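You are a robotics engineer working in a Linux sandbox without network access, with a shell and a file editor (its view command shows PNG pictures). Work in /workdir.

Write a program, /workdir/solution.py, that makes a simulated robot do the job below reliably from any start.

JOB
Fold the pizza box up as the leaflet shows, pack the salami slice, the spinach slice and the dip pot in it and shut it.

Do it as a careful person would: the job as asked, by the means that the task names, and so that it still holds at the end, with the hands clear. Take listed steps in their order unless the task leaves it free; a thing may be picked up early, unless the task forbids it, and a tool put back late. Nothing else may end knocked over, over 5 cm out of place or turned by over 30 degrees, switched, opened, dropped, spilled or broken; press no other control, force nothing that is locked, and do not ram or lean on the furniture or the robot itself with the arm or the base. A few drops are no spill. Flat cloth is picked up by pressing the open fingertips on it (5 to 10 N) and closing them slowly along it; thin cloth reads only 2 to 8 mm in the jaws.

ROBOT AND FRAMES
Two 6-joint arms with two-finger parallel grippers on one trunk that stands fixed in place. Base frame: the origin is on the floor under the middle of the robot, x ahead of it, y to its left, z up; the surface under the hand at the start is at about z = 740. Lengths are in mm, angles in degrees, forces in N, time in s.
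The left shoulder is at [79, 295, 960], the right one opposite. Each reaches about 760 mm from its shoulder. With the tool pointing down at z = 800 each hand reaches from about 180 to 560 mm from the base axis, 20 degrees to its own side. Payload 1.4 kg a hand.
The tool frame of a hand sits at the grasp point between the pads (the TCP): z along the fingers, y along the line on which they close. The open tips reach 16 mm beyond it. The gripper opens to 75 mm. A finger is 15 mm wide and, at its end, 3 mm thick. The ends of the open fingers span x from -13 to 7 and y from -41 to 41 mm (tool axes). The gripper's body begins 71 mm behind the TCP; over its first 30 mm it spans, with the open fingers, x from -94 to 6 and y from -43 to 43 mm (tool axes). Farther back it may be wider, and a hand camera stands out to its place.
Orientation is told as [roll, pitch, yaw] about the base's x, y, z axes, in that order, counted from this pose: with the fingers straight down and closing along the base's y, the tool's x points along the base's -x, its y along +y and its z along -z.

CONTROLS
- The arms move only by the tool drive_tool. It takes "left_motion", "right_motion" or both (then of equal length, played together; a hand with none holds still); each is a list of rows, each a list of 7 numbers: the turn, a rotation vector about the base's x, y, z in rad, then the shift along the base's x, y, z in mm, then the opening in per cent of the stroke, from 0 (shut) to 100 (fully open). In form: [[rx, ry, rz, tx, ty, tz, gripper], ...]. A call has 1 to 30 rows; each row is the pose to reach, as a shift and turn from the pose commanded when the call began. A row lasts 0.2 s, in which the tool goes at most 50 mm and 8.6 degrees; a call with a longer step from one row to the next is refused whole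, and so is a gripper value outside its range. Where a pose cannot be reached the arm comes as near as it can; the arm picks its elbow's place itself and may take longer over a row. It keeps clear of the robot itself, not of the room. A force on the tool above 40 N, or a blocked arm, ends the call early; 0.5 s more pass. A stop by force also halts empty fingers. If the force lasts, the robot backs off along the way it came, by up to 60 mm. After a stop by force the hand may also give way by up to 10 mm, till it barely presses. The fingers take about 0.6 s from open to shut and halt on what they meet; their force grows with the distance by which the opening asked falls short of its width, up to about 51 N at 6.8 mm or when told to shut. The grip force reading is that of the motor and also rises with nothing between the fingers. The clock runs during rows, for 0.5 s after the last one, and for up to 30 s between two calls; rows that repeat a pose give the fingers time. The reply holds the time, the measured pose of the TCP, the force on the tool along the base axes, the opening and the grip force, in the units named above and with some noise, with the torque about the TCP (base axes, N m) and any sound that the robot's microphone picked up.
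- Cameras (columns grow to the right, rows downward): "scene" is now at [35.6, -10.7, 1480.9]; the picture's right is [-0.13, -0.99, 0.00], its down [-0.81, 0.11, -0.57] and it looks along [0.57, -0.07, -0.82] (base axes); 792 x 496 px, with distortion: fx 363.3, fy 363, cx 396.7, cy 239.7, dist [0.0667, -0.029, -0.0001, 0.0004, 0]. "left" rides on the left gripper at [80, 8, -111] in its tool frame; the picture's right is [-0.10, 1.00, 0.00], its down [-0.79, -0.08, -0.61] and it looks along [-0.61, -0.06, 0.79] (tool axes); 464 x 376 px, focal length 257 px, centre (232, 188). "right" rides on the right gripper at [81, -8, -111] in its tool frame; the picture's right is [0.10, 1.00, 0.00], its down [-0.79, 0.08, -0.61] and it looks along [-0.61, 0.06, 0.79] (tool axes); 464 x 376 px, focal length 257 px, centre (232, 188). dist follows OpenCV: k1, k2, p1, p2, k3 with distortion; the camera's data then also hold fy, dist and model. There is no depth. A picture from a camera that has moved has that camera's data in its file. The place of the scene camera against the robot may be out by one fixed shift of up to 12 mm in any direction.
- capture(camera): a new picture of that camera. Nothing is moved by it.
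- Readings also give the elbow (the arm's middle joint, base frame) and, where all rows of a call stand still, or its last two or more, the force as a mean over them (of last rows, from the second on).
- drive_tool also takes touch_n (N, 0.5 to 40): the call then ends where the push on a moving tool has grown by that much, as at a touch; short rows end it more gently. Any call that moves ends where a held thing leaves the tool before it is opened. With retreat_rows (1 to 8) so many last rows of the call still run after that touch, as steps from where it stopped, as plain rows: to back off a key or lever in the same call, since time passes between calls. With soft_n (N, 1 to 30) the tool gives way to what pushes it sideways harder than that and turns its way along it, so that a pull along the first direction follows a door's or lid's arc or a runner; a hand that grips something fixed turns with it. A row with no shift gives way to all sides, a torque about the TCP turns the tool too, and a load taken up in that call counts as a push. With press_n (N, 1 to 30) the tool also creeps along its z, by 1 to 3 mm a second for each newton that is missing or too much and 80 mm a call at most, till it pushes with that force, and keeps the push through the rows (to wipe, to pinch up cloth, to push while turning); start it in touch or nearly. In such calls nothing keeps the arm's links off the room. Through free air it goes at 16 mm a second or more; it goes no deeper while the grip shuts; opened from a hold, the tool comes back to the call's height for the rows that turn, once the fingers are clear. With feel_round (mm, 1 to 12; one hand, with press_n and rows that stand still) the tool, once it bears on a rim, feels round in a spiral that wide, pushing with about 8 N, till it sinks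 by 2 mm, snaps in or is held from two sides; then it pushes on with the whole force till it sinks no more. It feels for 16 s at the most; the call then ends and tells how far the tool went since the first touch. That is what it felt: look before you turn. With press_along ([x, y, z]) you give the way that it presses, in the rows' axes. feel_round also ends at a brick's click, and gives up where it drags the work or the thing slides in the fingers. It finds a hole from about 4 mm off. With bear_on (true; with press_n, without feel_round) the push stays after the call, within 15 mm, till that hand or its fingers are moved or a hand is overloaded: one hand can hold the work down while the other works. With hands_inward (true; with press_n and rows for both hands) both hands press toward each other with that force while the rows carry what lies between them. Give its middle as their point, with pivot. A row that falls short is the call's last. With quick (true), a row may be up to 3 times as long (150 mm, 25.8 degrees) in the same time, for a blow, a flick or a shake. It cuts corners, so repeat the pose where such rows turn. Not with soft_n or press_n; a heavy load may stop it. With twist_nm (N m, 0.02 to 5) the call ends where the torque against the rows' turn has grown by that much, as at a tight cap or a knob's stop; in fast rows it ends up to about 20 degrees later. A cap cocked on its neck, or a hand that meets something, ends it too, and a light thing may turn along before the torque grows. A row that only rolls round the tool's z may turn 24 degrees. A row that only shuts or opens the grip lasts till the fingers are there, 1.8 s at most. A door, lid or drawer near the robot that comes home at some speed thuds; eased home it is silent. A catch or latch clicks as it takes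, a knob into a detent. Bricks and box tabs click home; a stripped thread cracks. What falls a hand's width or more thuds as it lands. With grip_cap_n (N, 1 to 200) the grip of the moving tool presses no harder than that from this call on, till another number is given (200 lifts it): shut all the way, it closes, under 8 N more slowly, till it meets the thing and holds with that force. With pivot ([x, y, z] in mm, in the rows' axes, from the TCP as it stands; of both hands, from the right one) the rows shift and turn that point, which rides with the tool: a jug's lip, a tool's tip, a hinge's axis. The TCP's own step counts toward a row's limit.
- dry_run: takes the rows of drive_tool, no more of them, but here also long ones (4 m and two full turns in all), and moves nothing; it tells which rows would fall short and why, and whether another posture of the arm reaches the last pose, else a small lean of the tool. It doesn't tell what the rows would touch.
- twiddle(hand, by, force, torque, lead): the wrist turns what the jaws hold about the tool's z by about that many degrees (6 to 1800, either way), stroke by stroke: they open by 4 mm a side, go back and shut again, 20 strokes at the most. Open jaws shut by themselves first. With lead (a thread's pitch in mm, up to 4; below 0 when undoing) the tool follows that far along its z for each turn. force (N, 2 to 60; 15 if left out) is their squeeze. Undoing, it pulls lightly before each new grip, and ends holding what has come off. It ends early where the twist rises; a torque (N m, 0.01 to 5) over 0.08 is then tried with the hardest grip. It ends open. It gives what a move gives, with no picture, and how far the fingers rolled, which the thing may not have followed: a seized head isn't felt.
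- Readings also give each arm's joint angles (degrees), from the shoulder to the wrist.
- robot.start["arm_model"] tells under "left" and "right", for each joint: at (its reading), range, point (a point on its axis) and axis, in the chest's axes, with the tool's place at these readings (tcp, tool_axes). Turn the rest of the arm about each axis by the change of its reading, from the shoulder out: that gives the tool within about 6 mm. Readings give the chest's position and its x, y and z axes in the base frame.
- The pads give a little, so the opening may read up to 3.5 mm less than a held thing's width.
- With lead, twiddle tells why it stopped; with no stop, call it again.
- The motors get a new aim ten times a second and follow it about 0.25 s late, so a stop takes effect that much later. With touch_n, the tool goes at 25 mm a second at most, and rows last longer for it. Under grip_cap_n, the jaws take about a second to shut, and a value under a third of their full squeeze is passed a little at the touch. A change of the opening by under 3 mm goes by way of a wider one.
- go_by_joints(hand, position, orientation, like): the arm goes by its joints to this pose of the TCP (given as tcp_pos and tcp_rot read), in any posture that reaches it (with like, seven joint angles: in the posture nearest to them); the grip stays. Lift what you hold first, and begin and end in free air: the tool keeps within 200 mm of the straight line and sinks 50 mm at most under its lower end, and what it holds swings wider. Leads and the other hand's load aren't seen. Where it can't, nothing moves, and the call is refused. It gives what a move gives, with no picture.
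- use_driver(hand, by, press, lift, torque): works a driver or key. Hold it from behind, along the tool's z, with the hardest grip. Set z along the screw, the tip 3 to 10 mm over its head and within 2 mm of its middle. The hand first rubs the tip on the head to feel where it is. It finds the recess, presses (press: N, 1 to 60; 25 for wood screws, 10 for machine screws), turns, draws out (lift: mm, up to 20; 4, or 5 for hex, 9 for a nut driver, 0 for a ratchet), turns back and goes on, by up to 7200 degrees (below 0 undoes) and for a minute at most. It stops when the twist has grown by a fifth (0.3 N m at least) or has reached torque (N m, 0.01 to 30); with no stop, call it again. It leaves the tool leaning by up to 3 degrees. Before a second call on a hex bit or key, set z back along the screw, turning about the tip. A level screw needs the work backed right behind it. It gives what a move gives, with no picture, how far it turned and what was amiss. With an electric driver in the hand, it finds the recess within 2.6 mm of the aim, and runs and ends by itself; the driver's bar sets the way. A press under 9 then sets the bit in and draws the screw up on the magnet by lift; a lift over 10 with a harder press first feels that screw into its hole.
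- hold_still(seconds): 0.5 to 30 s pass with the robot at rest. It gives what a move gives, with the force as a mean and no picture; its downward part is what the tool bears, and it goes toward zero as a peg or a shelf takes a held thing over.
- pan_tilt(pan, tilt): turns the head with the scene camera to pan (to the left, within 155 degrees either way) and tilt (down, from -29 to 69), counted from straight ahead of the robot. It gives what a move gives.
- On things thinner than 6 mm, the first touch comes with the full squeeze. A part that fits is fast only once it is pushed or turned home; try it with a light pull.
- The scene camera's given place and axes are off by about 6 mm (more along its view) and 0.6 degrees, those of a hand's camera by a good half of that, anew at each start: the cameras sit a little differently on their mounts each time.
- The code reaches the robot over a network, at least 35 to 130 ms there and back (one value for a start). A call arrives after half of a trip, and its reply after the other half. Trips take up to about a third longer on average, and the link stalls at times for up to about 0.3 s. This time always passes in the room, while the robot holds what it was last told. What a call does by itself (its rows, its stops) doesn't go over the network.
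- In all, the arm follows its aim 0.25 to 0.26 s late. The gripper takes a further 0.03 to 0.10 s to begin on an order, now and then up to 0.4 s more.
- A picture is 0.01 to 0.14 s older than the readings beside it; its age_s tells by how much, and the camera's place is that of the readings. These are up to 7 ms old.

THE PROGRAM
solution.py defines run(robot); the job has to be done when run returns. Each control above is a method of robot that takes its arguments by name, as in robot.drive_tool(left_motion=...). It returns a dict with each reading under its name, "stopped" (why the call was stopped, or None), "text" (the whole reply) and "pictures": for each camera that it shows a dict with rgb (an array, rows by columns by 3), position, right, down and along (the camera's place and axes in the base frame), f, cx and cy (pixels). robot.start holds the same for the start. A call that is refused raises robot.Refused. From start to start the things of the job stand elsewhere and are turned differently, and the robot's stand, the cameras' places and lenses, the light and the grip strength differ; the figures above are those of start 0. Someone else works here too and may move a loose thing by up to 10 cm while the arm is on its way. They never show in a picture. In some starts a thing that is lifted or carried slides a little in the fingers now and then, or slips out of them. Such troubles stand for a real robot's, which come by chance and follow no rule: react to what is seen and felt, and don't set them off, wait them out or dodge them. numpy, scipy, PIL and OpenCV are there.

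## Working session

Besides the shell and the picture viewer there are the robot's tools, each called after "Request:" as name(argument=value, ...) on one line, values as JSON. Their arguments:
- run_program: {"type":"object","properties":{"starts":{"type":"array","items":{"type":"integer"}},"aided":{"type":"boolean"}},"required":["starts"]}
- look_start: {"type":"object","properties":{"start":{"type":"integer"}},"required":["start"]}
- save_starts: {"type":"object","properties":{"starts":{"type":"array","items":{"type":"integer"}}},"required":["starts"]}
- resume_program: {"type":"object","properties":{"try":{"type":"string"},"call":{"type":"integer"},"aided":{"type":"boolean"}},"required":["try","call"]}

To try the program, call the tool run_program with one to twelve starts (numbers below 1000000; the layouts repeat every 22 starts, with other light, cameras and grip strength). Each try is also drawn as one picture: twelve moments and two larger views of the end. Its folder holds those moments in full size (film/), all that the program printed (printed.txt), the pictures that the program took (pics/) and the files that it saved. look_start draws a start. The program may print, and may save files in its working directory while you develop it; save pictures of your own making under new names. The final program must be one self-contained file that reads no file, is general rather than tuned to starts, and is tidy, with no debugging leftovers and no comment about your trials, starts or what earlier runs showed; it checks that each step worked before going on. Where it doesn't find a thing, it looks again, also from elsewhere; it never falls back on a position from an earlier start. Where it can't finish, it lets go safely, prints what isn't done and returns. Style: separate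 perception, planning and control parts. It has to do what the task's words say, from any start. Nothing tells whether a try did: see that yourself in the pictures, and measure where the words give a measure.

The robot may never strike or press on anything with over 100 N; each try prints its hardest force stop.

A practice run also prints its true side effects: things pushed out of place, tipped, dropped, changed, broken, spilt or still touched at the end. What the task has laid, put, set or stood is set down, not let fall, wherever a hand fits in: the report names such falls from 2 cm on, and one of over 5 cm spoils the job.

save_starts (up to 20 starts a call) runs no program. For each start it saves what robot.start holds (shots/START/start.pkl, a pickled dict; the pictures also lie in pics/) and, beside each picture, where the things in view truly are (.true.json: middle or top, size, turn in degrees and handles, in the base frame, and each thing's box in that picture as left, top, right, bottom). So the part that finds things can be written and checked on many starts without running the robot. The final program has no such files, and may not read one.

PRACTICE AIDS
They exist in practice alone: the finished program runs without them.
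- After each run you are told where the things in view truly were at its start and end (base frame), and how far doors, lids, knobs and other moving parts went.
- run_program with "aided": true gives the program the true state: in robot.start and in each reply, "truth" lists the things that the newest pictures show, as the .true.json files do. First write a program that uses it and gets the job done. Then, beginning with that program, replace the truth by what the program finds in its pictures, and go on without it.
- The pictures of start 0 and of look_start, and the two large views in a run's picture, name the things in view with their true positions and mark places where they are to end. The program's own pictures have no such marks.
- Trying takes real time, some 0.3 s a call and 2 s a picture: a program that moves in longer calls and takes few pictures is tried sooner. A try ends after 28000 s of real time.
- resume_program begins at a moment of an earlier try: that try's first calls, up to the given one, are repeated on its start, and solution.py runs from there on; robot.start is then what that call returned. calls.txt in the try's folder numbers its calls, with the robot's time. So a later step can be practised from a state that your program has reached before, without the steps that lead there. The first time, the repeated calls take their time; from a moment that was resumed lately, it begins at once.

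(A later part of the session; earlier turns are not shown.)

```bash
cd /workdir; ls; ls dev src; wc -l src/*.py dev/*.py; cat dev/mk
```

```text
dev
pics
runs
shots
solution.py
src
start0
dev:
D50.pkl
D51.pkl
J.pkl
c_plan_old.txt
cal0.py
col0.py
e1.py
e2.py
e3.py
e4.py
e5.py
e6.py
e7.py
e8.py
fit0.py
k0.py
k1.py
k2.py
lg
lib.py
mk
mock.py
mont.py
s1.py
s2.py
s3.py
s4.py
s5.py
s6.py
s7.py
tap.py
util.py
x0.py
x1.py
x2.py
x3.py
x4.py
x5.py
x6.py

src:
a_geom.py
b_see.py
c_plan.py
d_ctrl.py
  327 src/a_geom.py
  186 src/b_see.py
  327 src/c_plan.py
   95 src/d_ctrl.py
   23 dev/cal0.py
   36 dev/col0.py
   24 dev/e1.py
   18 dev/e2.py
   15 dev/e3.py
   15 dev/e4.py
   32 dev/e5.py
   11 dev/e6.py
   27 dev/e7.py
    9 dev/e8.py
   52 dev/fit0.py
   99 dev/k0.py
   39 dev/k1.py
   58 dev/k2.py
   25 dev/lib.py
   27 dev/mock.py
   19 dev/mont.py
   10 dev/s1.py
   16 dev/s2.py
   27 dev/s3.py
   20 dev/s4.py
   22 dev/s5.py
   22 dev/s6.py
    6 dev/s7.py
   40 dev/tap.py
   22 dev/util.py
   65 dev/x0.py
    6 dev/x1.py
   17 dev/x2.py
   21 dev/x3.py
   46 dev/x4.py
   13 dev/x5.py
   13 dev/x6.py
 1830 total
#!/bin/bash
cd /workdir; cat src/a_geom.py src/b_see.py src/c_plan.py src/d_ctrl.py dev/tap.py $(for f in "$@"; do echo dev/$f.py; done) > solution.py
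```

```bash
cd /workdir; cat src/a_geom.py
```

```text
"""Folds a pizza box from its flat blank, packs two slices and a dip pot in it and shuts it.

Parts: geometry and models, perception, planning, control, and the job itself.
Lengths are in mm, angles in degrees, forces in N. Poses are 4 x 4 matrices.
The box frame lies on the table under the middle of the box's floor:
x to the box's right, y toward the lid, z up.
"""
import itertools
from dataclasses import dataclass, field, replace

import cv2
import numpy as np
from scipy.optimize import least_squares
from scipy.spatial.distance import cdist
from scipy.spatial.transform import Rotation

# =====================================================================================
# Geometry and models
# =====================================================================================

X, Y, UP = np.eye(3)
NOWHERE = np.zeros(3)
HANDS = ("left", "right")
TABLE = 740.0


def sind(angle):
    return np.sin(np.radians(angle))


def cosd(angle):
    return np.cos(np.radians(angle))


def atand(rise, run):
    return np.degrees(np.arctan2(rise, run))


def unit(vector):
    vector = np.asarray(vector, float)
    return vector / np.linalg.norm(vector, axis=-1, keepdims=True)


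def turn(axis, angle):
    """Rotation matrix about an axis; an array of angles gives an array of matrices."""
    cross = np.cross(np.eye(3), unit(axis))
    angle = np.asarray(angle, float)[..., None, None]
    return np.eye(3) + sind(angle) * cross + (1 - cosd(angle)) * (cross @ cross)


def from_vector(degrees):
    return Rotation.from_rotvec(degrees, degrees=True).as_matrix()


def to_vector(matrix):
    return Rotation.from_matrix(matrix).as_rotvec(degrees=True)


def frame(z, x):
    """Axes with the given z, and x as near as may be to the given one."""
    z, x = unit(z), np.asarray(x, float)
    x = unit(x - z * (x @ z))
    return np.column_stack([x, np.cross(z, x), z])


def pose(axes, place):
    axes, place = np.asarray(axes), np.asarray(place)
    result = np.zeros(np.broadcast_shapes(axes.shape[:-2], place.shape[:-1]) + (4, 4))
    result[..., :3, :3], result[..., :3, 3], result[..., 3, 3] = axes, place, 1
    return result


def shift(vector):
    return pose(np.eye(3), vector)


def about(point, axes):
    """A turn about a point."""
    return pose(axes, point - axes @ point)


def on_table(x, y, yaw, height=0.0):
    return pose(turn(UP, yaw), np.stack(np.broadcast_arrays(x, y, TABLE + height), -1))


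def yaw_of(matrix):
    return atand(matrix[..., 1, 0], matrix[..., 0, 0])


def carry(where, points):
    """Points given in a frame, in the axes in which that frame is given."""
    place = where[..., :3, 3]
    return np.asarray(points, float) @ np.swapaxes(where[..., :3, :3], -1, -2) + (
        place if where.ndim == 2 else place[..., None, :])


def grid(*ranges):
    return np.stack(np.meshgrid(*ranges, indexing="ij"), -1).reshape(-1, len(ranges)).astype(float)


def apart(first, second):
    """The distance and the angle between two poses."""
    return np.linalg.norm([(second - first)[:3, 3], to_vector(second[:3, :3] @ first[:3, :3].T)], axis=1)


def between(first, second, share):
    spin = to_vector(second[:3, :3] @ first[:3, :3].T)
    return pose(from_vector(share * spin) @ first[:3, :3], (first + share * (second - first))[:3, 3])


invert = np.linalg.inv
STROKE = 75.0
TIP = shift([0, 0, 16.0])


def hand_balls(side):
    """Balls that cover a hand: x, y, z from between the fingertips, radius, share of the gap in y."""
    finger = [(0, 1, -8, 6), (-9, 3, -26, 9), (-4, 6, -50, 11), (-30, 6, -50, 13),
              (-6, 11, -74, 14), (-40, 11, -72, 14), (-78, 11, -76, 15)]
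    balls = [(x, s * y, z, r, s / 2) for x, y, z, r in finger for s in (-1, 1)]
    balls += [(x, y, -96, 14, 0) for x in (-84, -44, -5) for y in (-29, 0, 29)]
    balls += [(-44, 0, z, 32, 0) for z in (-128, -160, -192)]
    balls += [(88, 8 * side, -133, 20, 0), (25, 3 * side, -137, 9, 0), (52, 5 * side, -137, 9, 0)]
    return np.array(balls, float)


class Arm:
    """One arm's kinematics. Poses are those of the point between the fingertips."""

    LOW = np.array([-148, -88, 22, -88, 2, -118.0])
    HIGH = np.array([173, 118, 175, 88, 178, 118.0])
    STIFFNESS = np.radians([80, 80, 80, 10, 10, 10.0]) * 1000
    UPPER, FORE, BEND, WRIST = 264.0, 252.24, 13.76, 74.1
    HAND = np.array([43.9, 0, 182.3])
    WEIGHT_AT = np.array([[-44, 0, -130.0]])
    ERROR_SPREADS = np.array([0.45, 0.4, 0.5, 2.7, 1.6, 1.6, 2, 1.5, 1.5, 0.25, 0.2, 0.25, 0.3, 0.3, 0.3])
    STAND_SHIFTS = np.array([[5.1, 1, 4.6, 4, -0.9, -0.3], [1.4, 1.4, -0.2, 0, -2, 0.7], [-1.7, -1.6, -0.2, -0.4, 0.5, 0.1]])

    def __init__(self, name):
        self.name = name
        self.side = 1.0 if name == "left" else -1.0
        self.base = np.array([60, 300 * self.side, 960.0])
        self.offsets, self.flex, self.stand = np.zeros(6), np.zeros(6), shift(self.base)
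        self.shape = hand_balls(self.side)
        self.radii = np.r_[self.shape[:, 3], 33, 33, 30, [37] * 9, 50, [38] * 4]

    def calibrate(self, errors):
        """Takes in how the real arm differs from what its motors tell: six joint offsets, a shift
        and a tilt of its stand (the shift goes with the offsets), and the wrist's sag."""
        self.offsets = errors[:6]
        moved = self.STAND_SHIFTS @ self.offsets * [1, self.side, 1] + errors[6:9] - 2.4 * UP
        self.stand = pose(turn(Y, errors[9] - 1.07), self.base + moved)
        self.flex = np.array([0, 0.13, 0.12, 0.65 + errors[10], 1.1 + errors[11], 0]) / 100

    def chain(self, q):
        """The tip's pose, and a point on each joint's axis and that axis, at joint angles q."""
        q, s = np.asarray(q, float), self.side
        swing = self.stand[:3, :3] @ turn(UP, -s * q[..., 0])
        upper, fore, wrist = (swing @ turn(Y, q[..., 1:k].sum(-1)) for k in (2, 3, 4))
        hand = wrist @ turn(X, -s * (q[..., 4] - 90)) @ turn(UP, -s * q[..., 5])
        shoulder = self.stand[:3, 3] + 20 * swing[..., 0]
        elbow = shoulder + self.UPPER * upper[..., 2]
        pitch = elbow + fore @ np.array([-60, 0, 245.0])
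        yaw = pitch + self.WRIST * wrist[..., 2]
        points = np.stack([self.stand[:3, 3] + 0 * shoulder, shoulder, elbow, pitch, yaw, yaw], -2)
        axes = np.stack([-s * swing[..., 2], *[swing[..., 1]] * 3, -s * wrist[..., 0], -s * hand[..., 2]], -2)
        return pose(hand, yaw + hand @ self.HAND), points, axes

    def forward(self, q):
        return self.chain(q)[0]

    def joints(self, tip):
        """Joint angles for a tip pose; beyond reach the elbow comes out below its range."""
        tip = invert(self.stand) @ tip
        s, axes = self.side, tip[..., :3, :3]
        centre = tip[..., :3, 3] - axes @ self.HAND
        swing = atand(centre[..., 1], centre[..., 0])
        axes = turn(UP, -swing) @ axes
        pitch = atand(axes[..., 0, 2], axes[..., 2, 2]) % 360
        lean = np.degrees(np.arcsin(np.clip(axes[..., 1, 2], -1, 1)))
        axes = turn(X, lean) @ turn(Y, -pitch) @ axes
        roll = atand(axes[..., 1, 0], axes[..., 0, 0])
        out = np.hypot(centre[..., 0], centre[..., 1]) - 20 - self.WRIST * sind(pitch)
        rise = centre[..., 2] - self.WRIST * cosd(pitch)
        stretch = (out ** 2 + rise ** 2 - self.UPPER ** 2 - self.FORE ** 2) / (2 * self.UPPER * self.FORE)
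        bend = np.degrees(np.arccos(np.clip(stretch, -1, 1)))
        lift = atand(out, rise) - atand(self.FORE * sind(bend), self.UPPER + self.FORE * cosd(bend))
        elbow = bend + self.BEND - 40 * np.maximum(stretch - 1, 0)
        return np.stack([-s * swing, lift, elbow, pitch - lift - elbow, 90 + s * lean, -s * roll], -1)

    def slack(self, q):
        """Degrees left to the nearest end of a joint's range."""
        return np.minimum(q - self.LOW, self.HIGH - q).min(-1)

    def aim(self, q, force=NOWHERE, point=NOWHERE):
        """The angles to ask of the motors so that the soft joints stand at q and exert a force at a point."""
        tip, points, axes = self.chain(q)
        sag = -self.flex * np.cross(axes, carry(tip, self.WEIGHT_AT) - points)[..., 2]
        levers = np.cross(axes, point[..., None, :] - points)
        return q - self.offsets - sag + (levers * force[..., None, :]).sum(-1) / self.STIFFNESS

    def from_motors(self, angles):
        q = angles + self.offsets
        return q + angles - self.aim(q)

    def balls(self, q, gap):
        """Middles of the balls (of size self.radii) that cover the hand and the arm."""
        tip, points, axes = self.chain(q)
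        local = self.shape[:, :3] + np.asarray(gap, float)[..., None, None] * self.shape[:, 4:] * Y
        hand = local @ np.swapaxes(tip[..., :3, :3], -1, -2) + tip[..., None, :3, 3]
        shoulder, elbow, pitch, yaw = (points[..., k, :] for k in (1, 2, 3, 4))
        rest = [yaw + self.side * d * axes[..., 4, :] for d in (45, 75, 0)]
        rest += [pitch + d * axes[..., 3, :] for d in (-12, 12)]
        rest += [pitch + t * (elbow - pitch) for t in np.linspace(0.13, 1, 8)]
        rest += [elbow + t * (shoulder - elbow) for t in (0.14, 0.28, 0.41, 0.53)]
        return np.concatenate([hand, np.stack(rest, -2)], -2)


ARMS = {name: Arm(name) for name in HANDS}
IDEAL_ARMS = {name: Arm(name) for name in HANDS}
BEAM = np.array([[-65, -405, 798], [160, 405, 893.0]])
CARD = 3.0
BOARD = np.array([140, 250.0])


class Panel:
    """A convex panel of the flat blank: its crease's middle, the way out from it, and its outline."""

    def __init__(self, parent, crease, out, outline):
        self.parent = parent
        self.crease, self.out = np.array([*crease, CARD / 2]), np.array([*out, 0.0])
        self.axis = np.cross(self.out, UP)
        self.corners = np.array([(x, y, CARD / 2) for x, y in outline])
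        self.length = ((self.corners - self.crease) @ self.out).max()
        edges = np.roll(self.corners, -1, 0) - self.corners
        self.middles = self.corners + edges / 2
        self.normals = np.vstack([unit(np.cross(edges, UP)), UP, -UP])
        self.levels = np.r_[(self.normals[:-2] * self.corners).sum(1), CARD, 0]
        self.cut = np.zeros(len(self.levels), bool)
        counts = (np.linalg.norm(edges, axis=1) / 4).astype(int)
        edge = np.repeat(np.arange(len(edges)), counts)
        shares = np.concatenate([(np.arange(count) + 0.5) / count for count in counts])
        self.rim, self.rim_way = self.corners[edge] + shares[:, None] * edges[edge], unit(edges[edge])

    def outside(self, points):
        """About how far points lie outside the panel."""
        return (points @ self.normals.T - self.levels).max(-1)

    def meet(self, eye, rays):
        """How far along each ray it meets the panel, and whether it meets a brown cut edge there."""
        speeds = self.normals @ rays.T + 1e-9
        depths = (self.levels - self.normals @ eye)[:, None] / speeds
        entries = np.where(speeds < 0, depths, -np.inf)
        entry = entries.max(0)
        hit = (entry > 0) & (entry < np.where(speeds > 0, depths, np.inf).min(0))
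        return np.where(hit, entry, np.inf), self.cut[entries.argmax(0)]


def blank():
    def whole(*half):
        return [*half, *((-x, y) for x, y in half[::-1])]

    panels = {
        "floor": Panel("", (0, 0), (1, 0), whole((91.5, -96.5), (91.5, 96.5))),
        "front wall": Panel("floor", (0, -96.5), (0, -1), whole((93, -145.5), (93, -96.5))),
        "wall top": Panel("front wall", (0, -145.5), (0, -1), whole((89, -152.5), (89, -145.5))),
        "inner wall": Panel("wall top", (0, -152.5), (0, -1), whole((86, -199.5), (89, -152.5))),
        "back wall": Panel("floor", (0, 96.5), (0, 1), whole((91.5, 96.5), (91.5, 145.5))),
        "lid": Panel("back wall", (0, 145.5), (0, 1), whole((87, 145.5), (87, 329))),
        "lid flap": Panel("lid", (0, 329), (0, 1), whole((82, 329), (71, 369))),
    }
    for name, s in (("right", 1), ("left", -1)):
        def mirror(*points):
            return [(s * x, y) for x, y in points][::s]

        side = name + " side"
        panels[side] = Panel("floor", (s * 91.5, 0), (s, 0), mirror(
            (91.5, -93.5), (141, -93.5), (141, 93.5), (91.5, 93.5)))
        panels[name + " front ear"] = Panel(side, (s * 116, -93.5), (0, -1), mirror(
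            (94, -93.5), (94, -153.5), (128, -153.5), (139.3, -133), (139.3, -93.5)))
        panels[name + " back ear"] = Panel(side, (s * 116, 93.5), (0, 1), mirror(
            (94, 93.5), (139.3, 93.5), (139.3, 128), (128, 148.5), (94, 148.5)))
        panels[name + " lid wing"] = Panel("lid", (s * 87, 250), (s, 0), mirror(
            (87, 148), (100, 154), (112, 167), (121, 181), (128, 196), (128, 308), (87, 322)))
        panels[name + " tab"] = Panel("inner wall", (s * 50, -199.5), (0, -1), mirror(
            (33, -199.5), (33, -202.3), (68, -202.3), (68, -199.5)))
    for name, panel in panels.items():
        joined = [other for key, other in panels.items() if other.parent == name or key == panel.parent]
        beyond = panel.middles + 0.4 * panel.normals[:-2]
        panel.cut[:-2] = np.min([other.outside(beyond) for other in joined], 0) > 0
    return panels


PANELS = blank()


@dataclass
class Box:
    """Where the box lies and how far each crease is folded."""
    where: np.ndarray
    angles: dict = field(default_factory=lambda: dict.fromkeys(PANELS, 0.0))

    def folded(self, angles):
        return Box(self.where, {**self.angles, **angles})

    def frames(self):
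        """For each panel, the move from its place in the flat blank to its place in the box frame."""
        frames = {"": np.eye(4)}
        for name, panel in PANELS.items():
            frames[name] = frames[panel.parent]
            if self.angles[name]:
                frames[name] = frames[name] @ about(panel.crease, turn(panel.axis, self.angles[name]))
        del frames[""]
        return frames

    def cloud(self):
        """Points on the rims of all panels, in the box frame."""
        return np.vstack([carry(move, PANELS[name].rim[::3]) for name, move in self.frames().items()])

    def meet(self, eye, rays, names=PANELS):
        """How far along each ray (box frame) it meets the box, and whether it shows a white face there."""
        frames = self.frames()
        nearest, white = np.full(len(rays), np.inf), np.zeros(len(rays), bool)
        for name in names:
            depth, cut = PANELS[name].meet(carry(invert(frames[name]), eye), rays @ frames[name][:3, :3])
            white, nearest = np.where(depth < nearest, ~cut, white), np.minimum(depth, nearest)
        return nearest, white
```

```bash
cd /workdir; cat src/c_plan.py
```

```text
# =====================================================================================
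# Planning
# =====================================================================================

@dataclass
class Key:
    """A moment of a hand's way: where a fingertip is (finger -1 or 1 along the tool's y,
    0 for the middle), the tool's axes, the gap, the force that this tip exerts,
    and by how much the jaws are told to close beyond the gap."""
    point: np.ndarray
    axes: np.ndarray
    gap: float
    force: np.ndarray = field(default_factory=NOWHERE.copy)
    finger: int = 0
    squeeze: float = 0.0

    def tip(self):
        return pose(self.axes, self.point - self.axes[:, 1] * self.finger * self.gap / 2)

    def placed(self, where):
        axes = where[:3, :3]
        return replace(self, point=carry(where, self.point), axes=axes @ self.axes, force=axes @ self.force)

    def moved(self, by, **changes):
        return replace(self, point=self.point + by, **changes)

    def but(self, **changes):
        return replace(self, **changes)

    def idle(self, above=0.0):
        return self.moved(above * UP, force=NOWHERE)

    def touchdown(self):
        """Comes down softly before the force builds up."""
        return [self.idle(2), self.idle(-2), self.idle(-3), *(self.but(force=self.force * t) for t in (0.25, 0.55, 1))]


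class Flap:
    """How one hand folds up a panel whose neighbour lies flat on the table, in the box frame.

    The inner fingertip pins the neighbour down like the point of a compass. The outer finger takes
    the panel's edge along as the jaws close and the hand leans over. `slide` picks the place along
    the crease, `facing` the side of the camera and `tilt` a slant along the crease."""

    def __init__(self, name, facing, tilt, slide, lean=40.0):
        panel = PANELS[name]
        self.out, self.axis, self.length = panel.out, panel.axis, panel.length
        self.origin = panel.crease + slide * self.axis
        self.upright = frame(-UP * cosd(tilt) - facing * self.axis * sind(tilt), facing * self.axis)
        self.inner = -int(np.sign(self.upright[:, 1] @ self.out))
        self.stiff = name.endswith("side")
        self.lean, self.press = lean, 22.0 if self.stiff else 18.0

    def key(self, inset, lean, gap, down=0.0, inward=0.0, squeeze=0.0):
        """The inner tip on the card, `inset` inside the crease."""
        point = self.origin - inset * self.out + (CARD / 2 + 3 * sind(max(lean, 0))) * UP
        return Key(point, turn(self.axis, lean) @ self.upright, gap, -down * UP - inward * self.out, self.inner, squeeze)

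    def hover(self):
        return self.key(18, 0, STROKE).moved(85 * UP)

    def straddle(self, lean):
        """The inner tip by the crease and the outer tip on the table beyond the flat panel's edge."""
        return self.key(4, lean, self.length + 8.5)

    def crimp(self, first):
        """Stages, each with its grip force, that squeeze the flat panel's edge and lift it by friction."""
        def keys(*leans):
            return [self.key(1, lean, self.length, 17, np.interp(lean, [-3, -1, 15, 30], [0, 3, 3, 0]), STROKE)
                    for lean in leans]

        press = self.straddle(first).but(force=-17 * UP).touchdown()
        rise = keys(7, 9, 11, 13, 16, *np.arange(20, self.lean + 1, 4))
        stages = [press, keys(*[first + 1] * 5), keys(-1), keys(1), keys(3, 5), rise]
        return list(zip(stages, (8, 8, 17, 18, 21, 23) if self.stiff else (8, 8, 14, 14, 11, 11)))

    def reach(self, angle):
        """The jaws astride the panel that rests at `angle`."""
        return self.key(min(44, STROKE - 5 - self.length * cosd(angle)), -2, STROKE)

    def stroke(self, first, last):
        """Takes the panel from its rest on to `last`, or as far as it goes before its edge would have to slip."""
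        inset = min(44, STROKE - 5 - self.length * cosd(first)) - 2
        by_edge, by_face, lean, depth = [], [], -2.0, None
        for angle in np.linspace(first, last, int((last - first) / 6) + 2):
            across, rise = inset + self.length * cosd(angle), self.length * sind(angle) - CARD
            depth = depth or rise * cosd(lean) - across * sind(lean)
            rolling = atand(rise, across) - np.degrees(np.arcsin(min(depth / np.hypot(across, rise), 1)))
            if rolling > self.lean + 1 and angle < self.lean + 62:
                break
            lean = min(max(lean, rolling, (angle - 80) / 40 * self.lean), self.lean)
            gap = across * cosd(lean) + rise * sind(lean) - 2
            if gap < 1:
                break
            if angle > lean + 90:
                gap = (inset * sind(angle) + CARD * cosd(angle)) / sind(angle - lean)
            squeeze = np.interp(angle, [70, 110], [8, 1.5])
            (by_edge if angle < 105 else by_face).append(self.key(inset, lean, gap, self.press, 0, squeeze))
        touch = self.reach(first).but(force=-self.press * UP).touchdown()
        return [(touch + by_edge[:1] * 3 + by_edge, 9 if self.stiff else 7)] + [(by_face, 18)] * bool(by_face)

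    def release(self, stroke):
        """Lets the panel spring back while the inner tip still holds the box."""
        last = stroke[-1]
        inset = (self.origin - last.point) @ self.out
        wide = min(inset + self.length + 8, STROKE)
        keys = [self.key(inset, *stage) for stage in np.linspace([self.lean, last.gap + 5, -last.force[2]], [0, wide, 8], 9)]
        return keys + [keys[-1].idle(), keys[-1].idle(15), keys[-1].idle(60), self.hover()]

    def outline(self):
        stroke = self.stroke(60, 160)[-1][0]
        return [self.hover(), self.straddle(-4), self.key(1, -1, self.length, 17, 3), self.key(44, 0, STROKE, self.press),
                self.key(1, self.lean, self.length, 17), self.key(18, self.lean, 60, self.press, 3), stroke[2], stroke[-1]]


def pointing(heading, tilt, roll):
    """Tool axes: fingers down, slanted by `tilt` toward `heading`; at no roll the camera trails."""
    return turn(UP, heading) @ turn(Y, -tilt) @ np.diag([-1.0, 1, -1]) @ turn(UP, roll)


class Ear:
    """The hand pinches an ear from above and turns about its crease, which keeps the side wall steady."""

    RADIUS, HEIGHT, SIDE = 33.0, 29.0, 84.0

    def __init__(self, name, facing, tilt):
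        sx, sy = np.sign(PANELS[name].crease[:2])
        self.root = pose(turn(Y, sx * (90 - self.SIDE)), [91.5 * sx, 93.5 * sy, CARD / 2])
        self.sense, self.ahead = sx * sy, sy * Y
        self.upright = frame(self.ahead * sind(tilt) - UP * cosd(tilt), facing * self.ahead)
        self.radius = self.RADIUS + 4 * facing

    def key(self, angle, gap=None):
        key = Key(self.radius * self.ahead + self.HEIGHT * UP, self.upright, gap or CARD, squeeze=0 if gap else STROKE)
        return key.placed(self.root @ pose(turn(UP, self.sense * angle), NOWHERE))

    def reach(self, angle):
        return [self.key(angle, 36).moved(50 * UP), *(self.key(angle, gap) for gap in (36, 36, 24, 12))]

    def fold(self, first, last):
        return [self.key(angle) for angle in np.linspace(first, last, int(abs(last - first) / 7) + 2)]

    def leave(self, angle):
        keys = [self.key(angle, gap) for gap in (8, 16, 24, 32, 32)]
        return keys + [keys[-1].moved(50 * UP)]


def box_distance(points, low, high):
    outside = np.maximum(low - points, points - high)
    return np.linalg.norm(np.maximum(outside, 0), axis=-1) + np.minimum(outside.max(-1), 0)


def clearance(middles, radii, obstacles):
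    """The least distance from each set of balls to obstacles given as rows of x, y, z and radius."""
    if not len(obstacles):
        return np.full(middles.shape[:-2], np.inf)
    distances = (cdist(middles.reshape(-1, 3), obstacles[:, :3]) - obstacles[:, 3]).min(1)
    return (distances.reshape(middles.shape[:-1]) - radii).min(-1)


def obstacles_of(middles, radii=0.0):
    return np.concatenate([middles, (middles[..., 0] * 0 + radii)[..., None]], -1).reshape(-1, 4)


def postures(arm, keys, where):
    """Joint angles, motor aims and gaps for keys given in the frame `where` (or in each of many frames)."""
    q = arm.joints(where[..., None, :, :] @ np.array([key.tip() for key in keys]))
    forces = np.array([key.force for key in keys]) @ np.swapaxes(where[..., :3, :3], -1, -2)
    return q, arm.aim(q, forces, carry(where, [key.point for key in keys])), np.array([key.gap for key in keys])


def bulk(arm, q, aim, gap):
    """The arm's balls where it is, and where the robot's own collision check takes it to be."""
    return np.stack([arm.balls(q, gap), IDEAL_ARMS[arm.name].balls(aim, gap)])


class Room:
    """What the arms and the box have to keep clear of."""

    def __init__(self):
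        self.leaflet = self.table_edge = self.board = None

    @staticmethod
    def trunk(balls):
        distance = box_distance(balls, *BEAM)
        for arm in ARMS.values():
            distance = np.minimum(distance, box_distance(balls, arm.base - [10, 10, 70], arm.base + 10) - 45)
        return distance

    def fixtures(self, balls):
        """The leaflet is a wedge behind its foot line."""
        if self.leaflet is None:
            return np.inf
        x, y, z = np.moveaxis(carry(invert(self.leaflet), balls), -1, 0)
        faces = np.stack([z * sind(20) - y * cosd(20), z - 265, np.abs(x) - 210], -1)
        return np.linalg.norm(np.maximum(faces, 0), axis=-1) + np.minimum(faces.max(-1), 0)

    def margin(self, arm, q, aim, gap, others=()):
        """The least of the joints' slack in degrees and half the clearance in mm, for each posture."""
        both = bulk(arm, q, aim, gap)
        clear = np.minimum(self.trunk(both).min(0), self.fixtures(both[0]) - 6) - arm.radii
        clear[..., 6:] = np.minimum(clear[..., 6:], (both[0, ..., 2] - TABLE - arm.radii)[..., 6:] * 2)
        clear = np.minimum(clear.min(-1), clearance(both, arm.radii, others).min(0) - 3)
        return np.minimum(np.minimum(arm.slack(aim), arm.slack(q - arm.offsets)), clear / 2)

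    def rate(self, hand, keys, places, others=()):
        """The margin along a way, for each of the frames in which it may be given."""
        arm = ARMS[hand]
        margins = arm.slack(arm.joints(places[:, None] @ np.array([key.tip() for key in keys]))).min(-1)
        some = margins > 0
        if some.any():
            q, aim, gaps = postures(arm, keys, places[some])
            smooth = np.abs(np.diff(q[..., 5], axis=-1)).max(-1, initial=0) < 120
            margins[some] = np.where(smooth, self.margin(arm, q, aim, gaps, others).min(-1), -50)
        return margins

    def space(self, box, places, needs):
        """How far, at each place, the box keeps from the things about it, and `needs` lie on the table."""
        rim = box.cloud()
        rim = carry(places, rim[::3])
        room = -carry(invert(self.leaflet), rim)[..., 1]
        room = np.minimum(room, box_distance(carry(invert(self.board), rim)[..., :2], -BOARD / 2, BOARD / 2))
        return np.minimum(room.min(-1), carry(invert(self.table_edge) @ places, needs)[..., 1].min(-1))

    def route(self, arm, start, goal, gap, others):
        """A way by the joints through free air, above the table's things and clear of `others`."""
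        def margins(q):
            over = (arm.balls(q, gap)[..., 2] - TABLE - 45 - arm.radii).min(-1)
            return np.minimum(self.margin(arm, q, arm.aim(q), gap, others), over / 2)

        def fill(corners):
            legs = []
            for a, b in zip(corners, corners[1:]):
                tips = arm.forward(np.linspace(a, b, 9))
                way = np.linalg.norm(np.diff(tips[:, :3, 3], axis=0), axis=1).max() * 8
                spin = np.linalg.norm(to_vector(tips[1:, :3, :3] @ np.swapaxes(tips[:-1, :3, :3], 1, 2)), axis=1).max() * 8
                legs.append(np.linspace(a, b, int(max(way / 30, spin / 7)) + 2)[1:])
            return np.vstack(legs)

        def raised(q, by):
            return q + np.array([0, -0.6, -0.4, min(1, (80 - q[3]) / by), 0, 0]) * by

        enough = min(8, margins(np.array([start, goal])).min() - 0.5)
        middle = (start + goal) / 2
        detours = [[], [raised(middle, 10)], [raised(start, 12), raised(goal, 12)],
                   [raised(start, 30), raised(goal, 30)], [raised(start, 15), PARKED, raised(goal, 15)]]
        dice = np.random.default_rng(0)
        detours += [[raised(middle, 20) + dice.normal(0, 20, 6)] for _ in range(60)]
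        best = (-np.inf, None)
        for detour in detours:
            way = fill([start, *detour, goal])
            best = max(best, (margins(way).min(), way), key=lambda pair: pair[0])
            if best[0] >= enough:
                break
        return best[1]


PARKED = np.array([0, -20, 100, 70, 90, 0.0])
AMPLE, ENOUGH = 10.0, 2.0


@dataclass
class Option:
    """One way to do a step: the hand, its move, some keys that outline it, and how unwelcome it is."""
    hand: str
    move: object
    keys: list
    cost: float = 0.0
    hold: Key = None
    margin: float = -np.inf

    def score(self):
        return min(self.margin, AMPLE) - self.cost - 20 * (self.margin < ENOUGH)


def other_hand(hand):
    return HANDS[hand == "left"]


def standing(*boxes):
    """Obstacle points on those parts of the box that stand up from the table, in the box frame."""
    points = np.unique(np.vstack([box.cloud() for box in boxes]).round(), axis=0)
    return points[points[:, 2] > 12]


def hand_room(hand, keys, points, first=6):
    """How far the hand, from its ball number `first` on, keeps from points at each key."""
    shape = ARMS[hand].shape[first:]
    middles = np.array([carry(key.tip(), shape[:, :3] + key.gap * shape[:, 4:] * Y) for key in keys])
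    return clearance(middles, shape[:, 3], obstacles_of(points))


def holds(force, spots, walls):
    """Ways for shut fingertips to press on one of the spots, clear of the walls."""
    keys = [Key(np.array(spot, float), pointing(heading, tilt, roll), 0, -force * UP) for spot in spots
            for heading in range(0, 360, 45) for tilt in (8, 20, 32) for roll in (-90, -45, 0, 45, 90, 180)]
    return [key for key, room in zip(keys, hand_room("left", keys, walls, 0)) if room > 12]


def best_hold(room, hand, keys, where, others):
    """The best of the pressing keys and its margin."""
    arm = ARMS[hand]
    q, aim, gaps = postures(arm, keys, where)
    margins = np.minimum(arm.slack(aim), AMPLE)
    some = margins > 0
    margins[some] = np.minimum(room.margin(arm, q[some], aim[some], gaps[some], others), AMPLE + 4)
    best = np.argmax(margins - [8 * np.hypot(*key.axes[:2, 2]) for key in keys])
    return keys[best], margins[best]


def choose(room, options, where, hold_keys=None):
    """The best option for the box as it lies, with a hold for the other hand where one is wanted."""
    options = [replace(option, margin=room.rate(option.hand, option.keys, where[None])[0]) for option in options]
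    options.sort(key=Option.score, reverse=True)
    if not hold_keys:
        return options[0]
    best = replace(options[0], margin=-np.inf)
    for option in options[:14]:
        if option.score() > best.score() and option.margin > 0:
            arm = ARMS[option.hand]
            swept = obstacles_of(bulk(arm, *postures(arm, option.keys, where)), arm.radii)
            option.hold, margin = best_hold(room, other_hand(option.hand), hold_keys, where, swept)
            option.margin = min(option.margin, margin)
            best = max(best, option, key=Option.score)
    return best
```

```bash
cd /workdir; cat src/b_see.py src/d_ctrl.py
```

```text
# =====================================================================================
# Perception
# =====================================================================================

class View:
    """A hand camera's picture and that camera's pose (x right, y down, z ahead)."""

    def __init__(self, picture, camera):
        self.camera, self.focus = camera, picture["f"]
        self.centre = np.array([picture["cx"], picture["cy"]]) - 0.5
        rgb = cv2.GaussianBlur(np.asarray(picture["rgb"], np.float32), (0, 0), 0.6)
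        grey = np.median(rgb[-32:-4, 150:-150], axis=(0, 1)) * [1, 1, 0.96]
        self.rgb = (rgb * grey.mean() / grey / 185).astype(np.float32)
        red, _, blue = np.moveaxis(self.rgb, -1, 0)
        self.white = np.clip((blue / (red + 0.01) - 0.72) / 0.16, 0, 1) * np.clip((blue - 0.36) / 0.16, 0, 1)
        self.paleness = (blue - 0.45 * red) / 0.4
        self.free = np.ones(red.shape, np.float32)

    def project(self, points, where=np.eye(4)):
        """Pixels of points given in the frame `where`; far outside the picture if behind the camera."""
        local = carry(invert(self.camera) @ where, points)
        return self.centre + self.focus * local[..., :2] / np.maximum(local[..., 2:], 1)

    def rays(self, pixels, where=np.eye(4)):
        """The camera's place and the rays through pixels, in the frame `where`."""
        camera, flat = invert(where) @ self.camera, (pixels - self.centre) / self.focus
        return camera[:3, 3], flat @ camera[:3, :2].T + camera[:3, 2]

    def land(self, pixels, height):
        """Where the rays through pixels meet a level plane."""
        eye, rays = self.rays(pixels)
        return eye + rays * (height - eye[2]) / np.minimum(rays[..., 2:], -0.01)

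    @staticmethod
    def read(image, pixels):
        shape, pixels = pixels.shape[:-1], np.clip(pixels, -9, 9999).astype(np.float32)
        pixels = pixels.reshape(-1, shape[-1], 2)
        return cv2.remap(image, pixels, None, cv2.INTER_LINEAR).reshape(shape + image.shape[2:])

    def shows(self, pixels):
        return self.read(self.free, pixels) > 0.99

    def hide(self, points):
        """Leaves out the part of the picture that a convex thing covers."""
        points = points[carry(invert(self.camera), points)[:, 2] > 15]
        if len(points) > 2:
            hull = cv2.convexHull(self.project(points).astype(np.int32))
            cv2.fillConvexPoly(self.free, hull, 0)
            cv2.polylines(self.free, [hull], True, 0, 6)

    def hide_balls(self, middles, radii):
        for middle, radius in zip(middles, radii):
            self.hide(middle + (radius + 4) * unit(grid(*[[-1, -0.3, 0.3, 1]] * 3)))

    def hide_hand(self, tip, gap):
        finger = np.array([(x, y, z) for x, z, back in ((6, 0, 3), (-6, 0, 3), (6, -72, 25), (-80, -82, 25))
                           for y in (0, back)], float)
        for side in (-1, 1):
            self.hide(carry(tip, (finger + gap / 2 * Y) * [1, side, 1]))
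        self.hide(carry(tip, grid([-94, 8], [-gap / 2 - 45, gap / 2 + 45], [-66, -140])))


def find_fingertips(views, expected):
    """Pixels of the two open fingertips, which stay dark while the background changes from view to view."""
    zoom, span = 4, 30
    brightest, found = np.max([view.rgb[..., 0] for view in views], 0), []
    for middle in expected:
        pixels = middle + grid(*[np.arange(-span, span, 1 / zoom)] * 2)[:, ::-1].reshape(2 * span * zoom, -1, 2)
        patch = View.read(brightest, pixels)
        finger = np.percentile(patch, 10)
        around = cv2.dilate(cv2.blur(patch, (9, 9)), np.ones((31, 31)))
        dark = (patch < (finger + around) / 2) & (patch < 0.75) | (around < 1.5 * finger)
        _, labels, sizes, _ = cv2.connectedComponentsWithStats(dark.astype(np.uint8))
        if len(sizes) < 2:
            return None
        blob = pixels[labels == 1 + sizes[1:, cv2.CC_STAT_AREA].argmax()]
        found.append(blob[:50 * zoom ** 2].mean(0))
    return np.array(found)


class Outline:
    """The points at which a view should show a white face of the box ending, with probes to either side."""

    def __init__(self, view, box, reach):
        frames = box.frames()
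        eye, _ = view.rays(view.centre, box.where)
        self.panel = np.repeat(np.arange(len(PANELS)), [2 * len(panel.rim) for panel in PANELS.values()])
        self.flat = np.vstack([panel.rim + s * CARD / 2 * UP for panel in PANELS.values() for s in (1, -1)])
        ways = np.vstack([panel.rim_way @ frames[name][:3, :3].T for name, panel in PANELS.items() for _ in (1, -1)])
        points = self.points(box)
        across = unit(np.cross(ways, points - eye))
        seen = [box.meet(eye, points + step * across - eye) for step in (reach, 0.25, -0.25, -reach)]
        whites = np.array([white for _, white in seen])
        keep = (whites[0] == whites[1]) & (whites[1] != whites[2]) & (whites[2] == whites[3])
        nearest = np.minimum(seen[1][0], seen[2][0])
        keep &= np.abs(nearest - 1) < 0.03
        keep &= np.abs((ways * unit(points - eye)).sum(1)) < 0.93
        self.inward = (across * np.where(whites[0], 1, -1)[:, None])[keep]
        self.panel, self.flat, self.ways = self.panel[keep], self.flat[keep], ways[keep]

    def points(self, box):
        moves = np.array(list(box.frames().values()))[self.panel]
        return (moves[:, :3, :3] @ self.flat[..., None])[..., 0] + moves[:, :3, 3]

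    def match(self, view, box, span):
        """For each point: whether it shows, whether an edge is found within `span` pixels, where, and its normal."""
        points = self.points(box)
        pixels = view.project(points, box.where)
        normals = unit((view.project(points + self.ways, box.where) - pixels)[:, ::-1] * [1, -1] + 1e-9)
        normals *= np.sign(((view.project(points + self.inward, box.where) - pixels) * normals).sum(1))[:, None]
        steps = np.arange(-span - 3, span + 3.1, 0.5)
        lines = pixels[:, None] + steps[:, None] * normals[:, None]
        pale, white, shown = view.read(view.paleness, lines), view.read(view.white, lines), view.shows(lines)
        rise = pale[:, 8:-4] - pale[:, 4:-8]
        likely = rise * white[:, 12:] * (1.2 - np.minimum(white[:, 3:-9], white[:, :-12])) * shown[:, 12:] * shown[:, :-12]
        likely *= 1 - 0.4 * (steps[6:-6] / span) ** 2
        rows, best = np.arange(len(points)), np.clip(likely.argmax(1), 2, rise.shape[1] - 3)
        best += np.argmax([rise[rows, best + k] for k in (-1, 0, 1)], 0) - 1
        before, peak, after = (rise[rows, best + k] for k in (-1, 0, 1))
        offset = steps[6:-6][best] + np.clip(0.25 * (after - before) / np.maximum(2 * peak - before - after, 1e-4), -0.5, 0.5)
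        shows = shown[:, len(steps) // 2 - 6] & shown[:, len(steps) // 2 + 6]
        return shows, shows & (likely.max(1) > 0.08), pixels + offset[:, None] * normals, normals


def search_place(views, box, span, swing):
    """The box shifted by up to `span` and turned by up to `swing` to where its outline fits best."""
    step = max(span / 18, 3.0)
    shifts = np.arange(-span, span + 0.1, step)
    moves = grid(shifts, shifts, np.arange(-swing, swing + 0.1, step / 2.5))
    places = box.where @ on_table(*moves.T, -TABLE)
    scores = -2 * ((moves / [span, span, swing]) ** 2).sum(1)
    for view in views:
        outline = Outline(view, box, step)
        points, inward = outline.points(box)[::int(step / 2)], step * outline.inward[::int(step / 2)]
        for part in np.array_split(np.arange(len(places)), 1 + len(places) // 2000):
            inside, outside = (view.project(points + s * inward, places[part]) for s in (1, -1))
            contrast = view.read(view.white, inside) - view.read(view.white, outside)
            scores[part] += ((contrast - 0.3) * view.shows(inside) * view.shows(outside)).sum(1)
    return replace(box, where=places[scores.argmax()])


def search_angle(view, box, name, angles):
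    """The angle of one crease at which the box looks most like the picture."""
    moving = [name]
    for other, panel in PANELS.items():
        moving += [other] * (panel.parent in moving)
    boxes = [box.folded({name: angle}) for angle in angles]
    swept = np.vstack([carry(each.frames()[other], PANELS[other].rim) for each in boxes[::3] for other in moving])
    area = np.zeros_like(view.free)
    cv2.fillConvexPoly(area, cv2.convexHull(np.clip(view.project(swept, box.where), -999, 1999).astype(np.int32)), 1)
    rows, columns = (index[::3] for index in np.nonzero(area * view.free))
    eye, rays = view.rays(np.column_stack([columns, rows]), box.where)
    behind, still = box.meet(eye, rays, [other for other in PANELS if other not in moving])
    votes, scores = 2 * view.white[rows, columns] - 1.2, []
    for each in boxes:
        depth, white = each.meet(eye, rays, moving)
        scores.append(votes @ np.where(depth < behind, white, still) - abs(each.angles[name] - box.angles[name]) / 5)
    return boxes[int(np.argmax(scores))]


def fit_outline(view, model, spreads, spans):
    """Fits a model to the edges in a view. `model` turns parameters, which scatter about zero by
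    `spreads`, into a camera pose and a box. Gives the parameters, how sharply the picture
    tells them, and for each panel how many outline points should show and how many fit."""
    values = np.zeros(len(spreads))
    for span in spans:
        view.camera, box = model(values)
        outline = Outline(view, box, 1.6)
        shows, found, edges, normals = outline.match(view, box, span)

        def misses(trial):
            view.camera, shape = model(trial)
            return ((view.project(outline.points(shape), shape.where) - edges) * normals).sum(1) * found

        slopes = np.column_stack([misses(values + 0.05 * way) for way in np.eye(len(values))])
        slopes = (slopes - misses(values)[:, None]) / 0.05
        for scale in np.geomspace(span, max(span / 6, 0.6), 6):
            miss = misses(values)
            weights = 0.4 / (1 + (miss / scale) ** 2) ** 2 / max(1, scale / 2)
            sharpness = slopes.T @ (weights[:, None] * slopes)
            values -= np.linalg.solve(sharpness + np.diag(spreads ** -2.0), slopes.T @ (weights * miss) + values / spreads ** 2)
    fits = found & (np.abs(misses(values)) < 1.6)
    counts = {name: (int(shows[outline.panel == k].sum()), int(fits[outline.panel == k].sum())) for k, name in enumerate(PANELS)}
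    return values, sharpness, counts


# =====================================================================================
# Control
# =====================================================================================

class Trouble(Exception):
    """A move or a step did not go as planned."""


class Driver:
    """Turns keys into the robot's rows and keeps track of what each arm was last told."""

    DOWNWARD = np.diag([-1.0, 1, -1])

    def __init__(self, robot):
        self.robot, self.reply = robot, robot.start
        self.told = {hand: self.reading(hand) for hand in HANDS}
        self.opening = {hand: min(self.gap(hand), STROKE) for hand in HANDS}
        self.trim = {hand: np.zeros(6) for hand in HANDS}

    def reading(self, hand):
        axes = Rotation.from_euler("xyz", self.reply[hand + "_tcp_rot"], degrees=True).as_matrix()
        return pose(axes @ self.DOWNWARD, self.reply[hand + "_tcp_pos"])

    def read_joints(self, hand):
        return IDEAL_ARMS[hand].joints(self.reading(hand) @ TIP)

    def aim(self, hand):
        return IDEAL_ARMS[hand].joints(self.told[hand] @ TIP)

    def joints(self, hand):
        return ARMS[hand].from_motors(self.read_joints(hand))

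    def tip(self, hand):
        return ARMS[hand].forward(self.joints(hand))

    def gap(self, hand):
        return self.reply[hand + "_finger_gap"]

    def balls(self, hand):
        return ARMS[hand].balls(self.joints(hand), self.gap(hand))

    def play(self, ways, where, speed=30.0, **options):
        """Moves hands through their keys, given in the frame `where`, by at most `speed` mm a row."""
        aims = {}
        for hand, keys in ways.items():
            arm, keys = ARMS[hand], [key.placed(where) for key in keys]
            aims[hand] = [(arm.aim(arm.joints(key.tip()), key.force, key.point), key.gap - key.squeeze)
                          for key in keys]
        self.follow(aims, speed, **options)

    def settle(self, hand, key, where, within=1.0):
        """In free air, trims the aims until the hand, which friction holds back, stands at the key."""
        arm, goal = ARMS[hand], where @ key.tip()
        for _ in range(4):
            if max(apart(self.tip(hand), goal) / [within, 0.5 * within]) < 1:
                break
            self.trim[hand] = np.clip(self.trim[hand] + arm.joints(goal) - self.joints(hand), -1.5, 1.5)
            self.play({hand: [key]}, where)

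    def follow(self, aims, speed=45.0, **options):
        """Moves hands together through their pairs of joint aims and openings."""
        rows, before = [], {hand: (self.told[hand], self.opening[hand]) for hand in aims}
        for moment in zip(*aims.values()):
            after = {hand: (IDEAL_ARMS[hand].forward(q + self.trim[hand]) @ invert(TIP), max(opening, 0))
                     for hand, (q, opening) in zip(aims, moment)}
            count = 1 + max(int(max(apart(before[hand][0], after[hand][0]) / [speed, 8])) for hand in aims)
            for t in np.arange(1, count + 1) / count:
                rows.append({hand: (between(before[hand][0], after[hand][0], t),
                                    (1 - t) * before[hand][1] + t * after[hand][1]) for hand in aims})
            before = after
        for first in range(0, len(rows), 30):
            self.send(rows[first:first + 30], options)

    def send(self, rows, options):
        motions = {}
        for hand in rows[0]:
            start = self.told[hand]
            motions[hand + "_motion"] = [
                [*np.radians(to_vector(goal[:3, :3] @ start[:3, :3].T)).tolist(), *(goal - start)[:3, 3].tolist(),
                 float(np.clip(100 * opening / STROKE, 0, 100))] for goal, opening in (row[hand] for row in rows)]
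        try:
            self.reply = self.robot.drive_tool(**motions, **options)
        except self.robot.Refused as refusal:
            raise Trouble(f"a move was refused: {refusal}")
        for hand, (goal, opening) in rows[-1].items():
            self.told[hand], self.opening[hand] = goal, opening
        if self.reply["stopped"] or "out of reach" in self.reply["text"]:
            for hand in HANDS if self.reply["stopped"] else rows[-1]:
                self.told[hand] = self.reading(hand)
            raise Trouble(f"a move ended early: {self.reply['stopped'] or 'out of reach'}")

    def grip(self, hand, opening, **options):
        self.send([{hand: (self.told[hand], opening)}], options)
```

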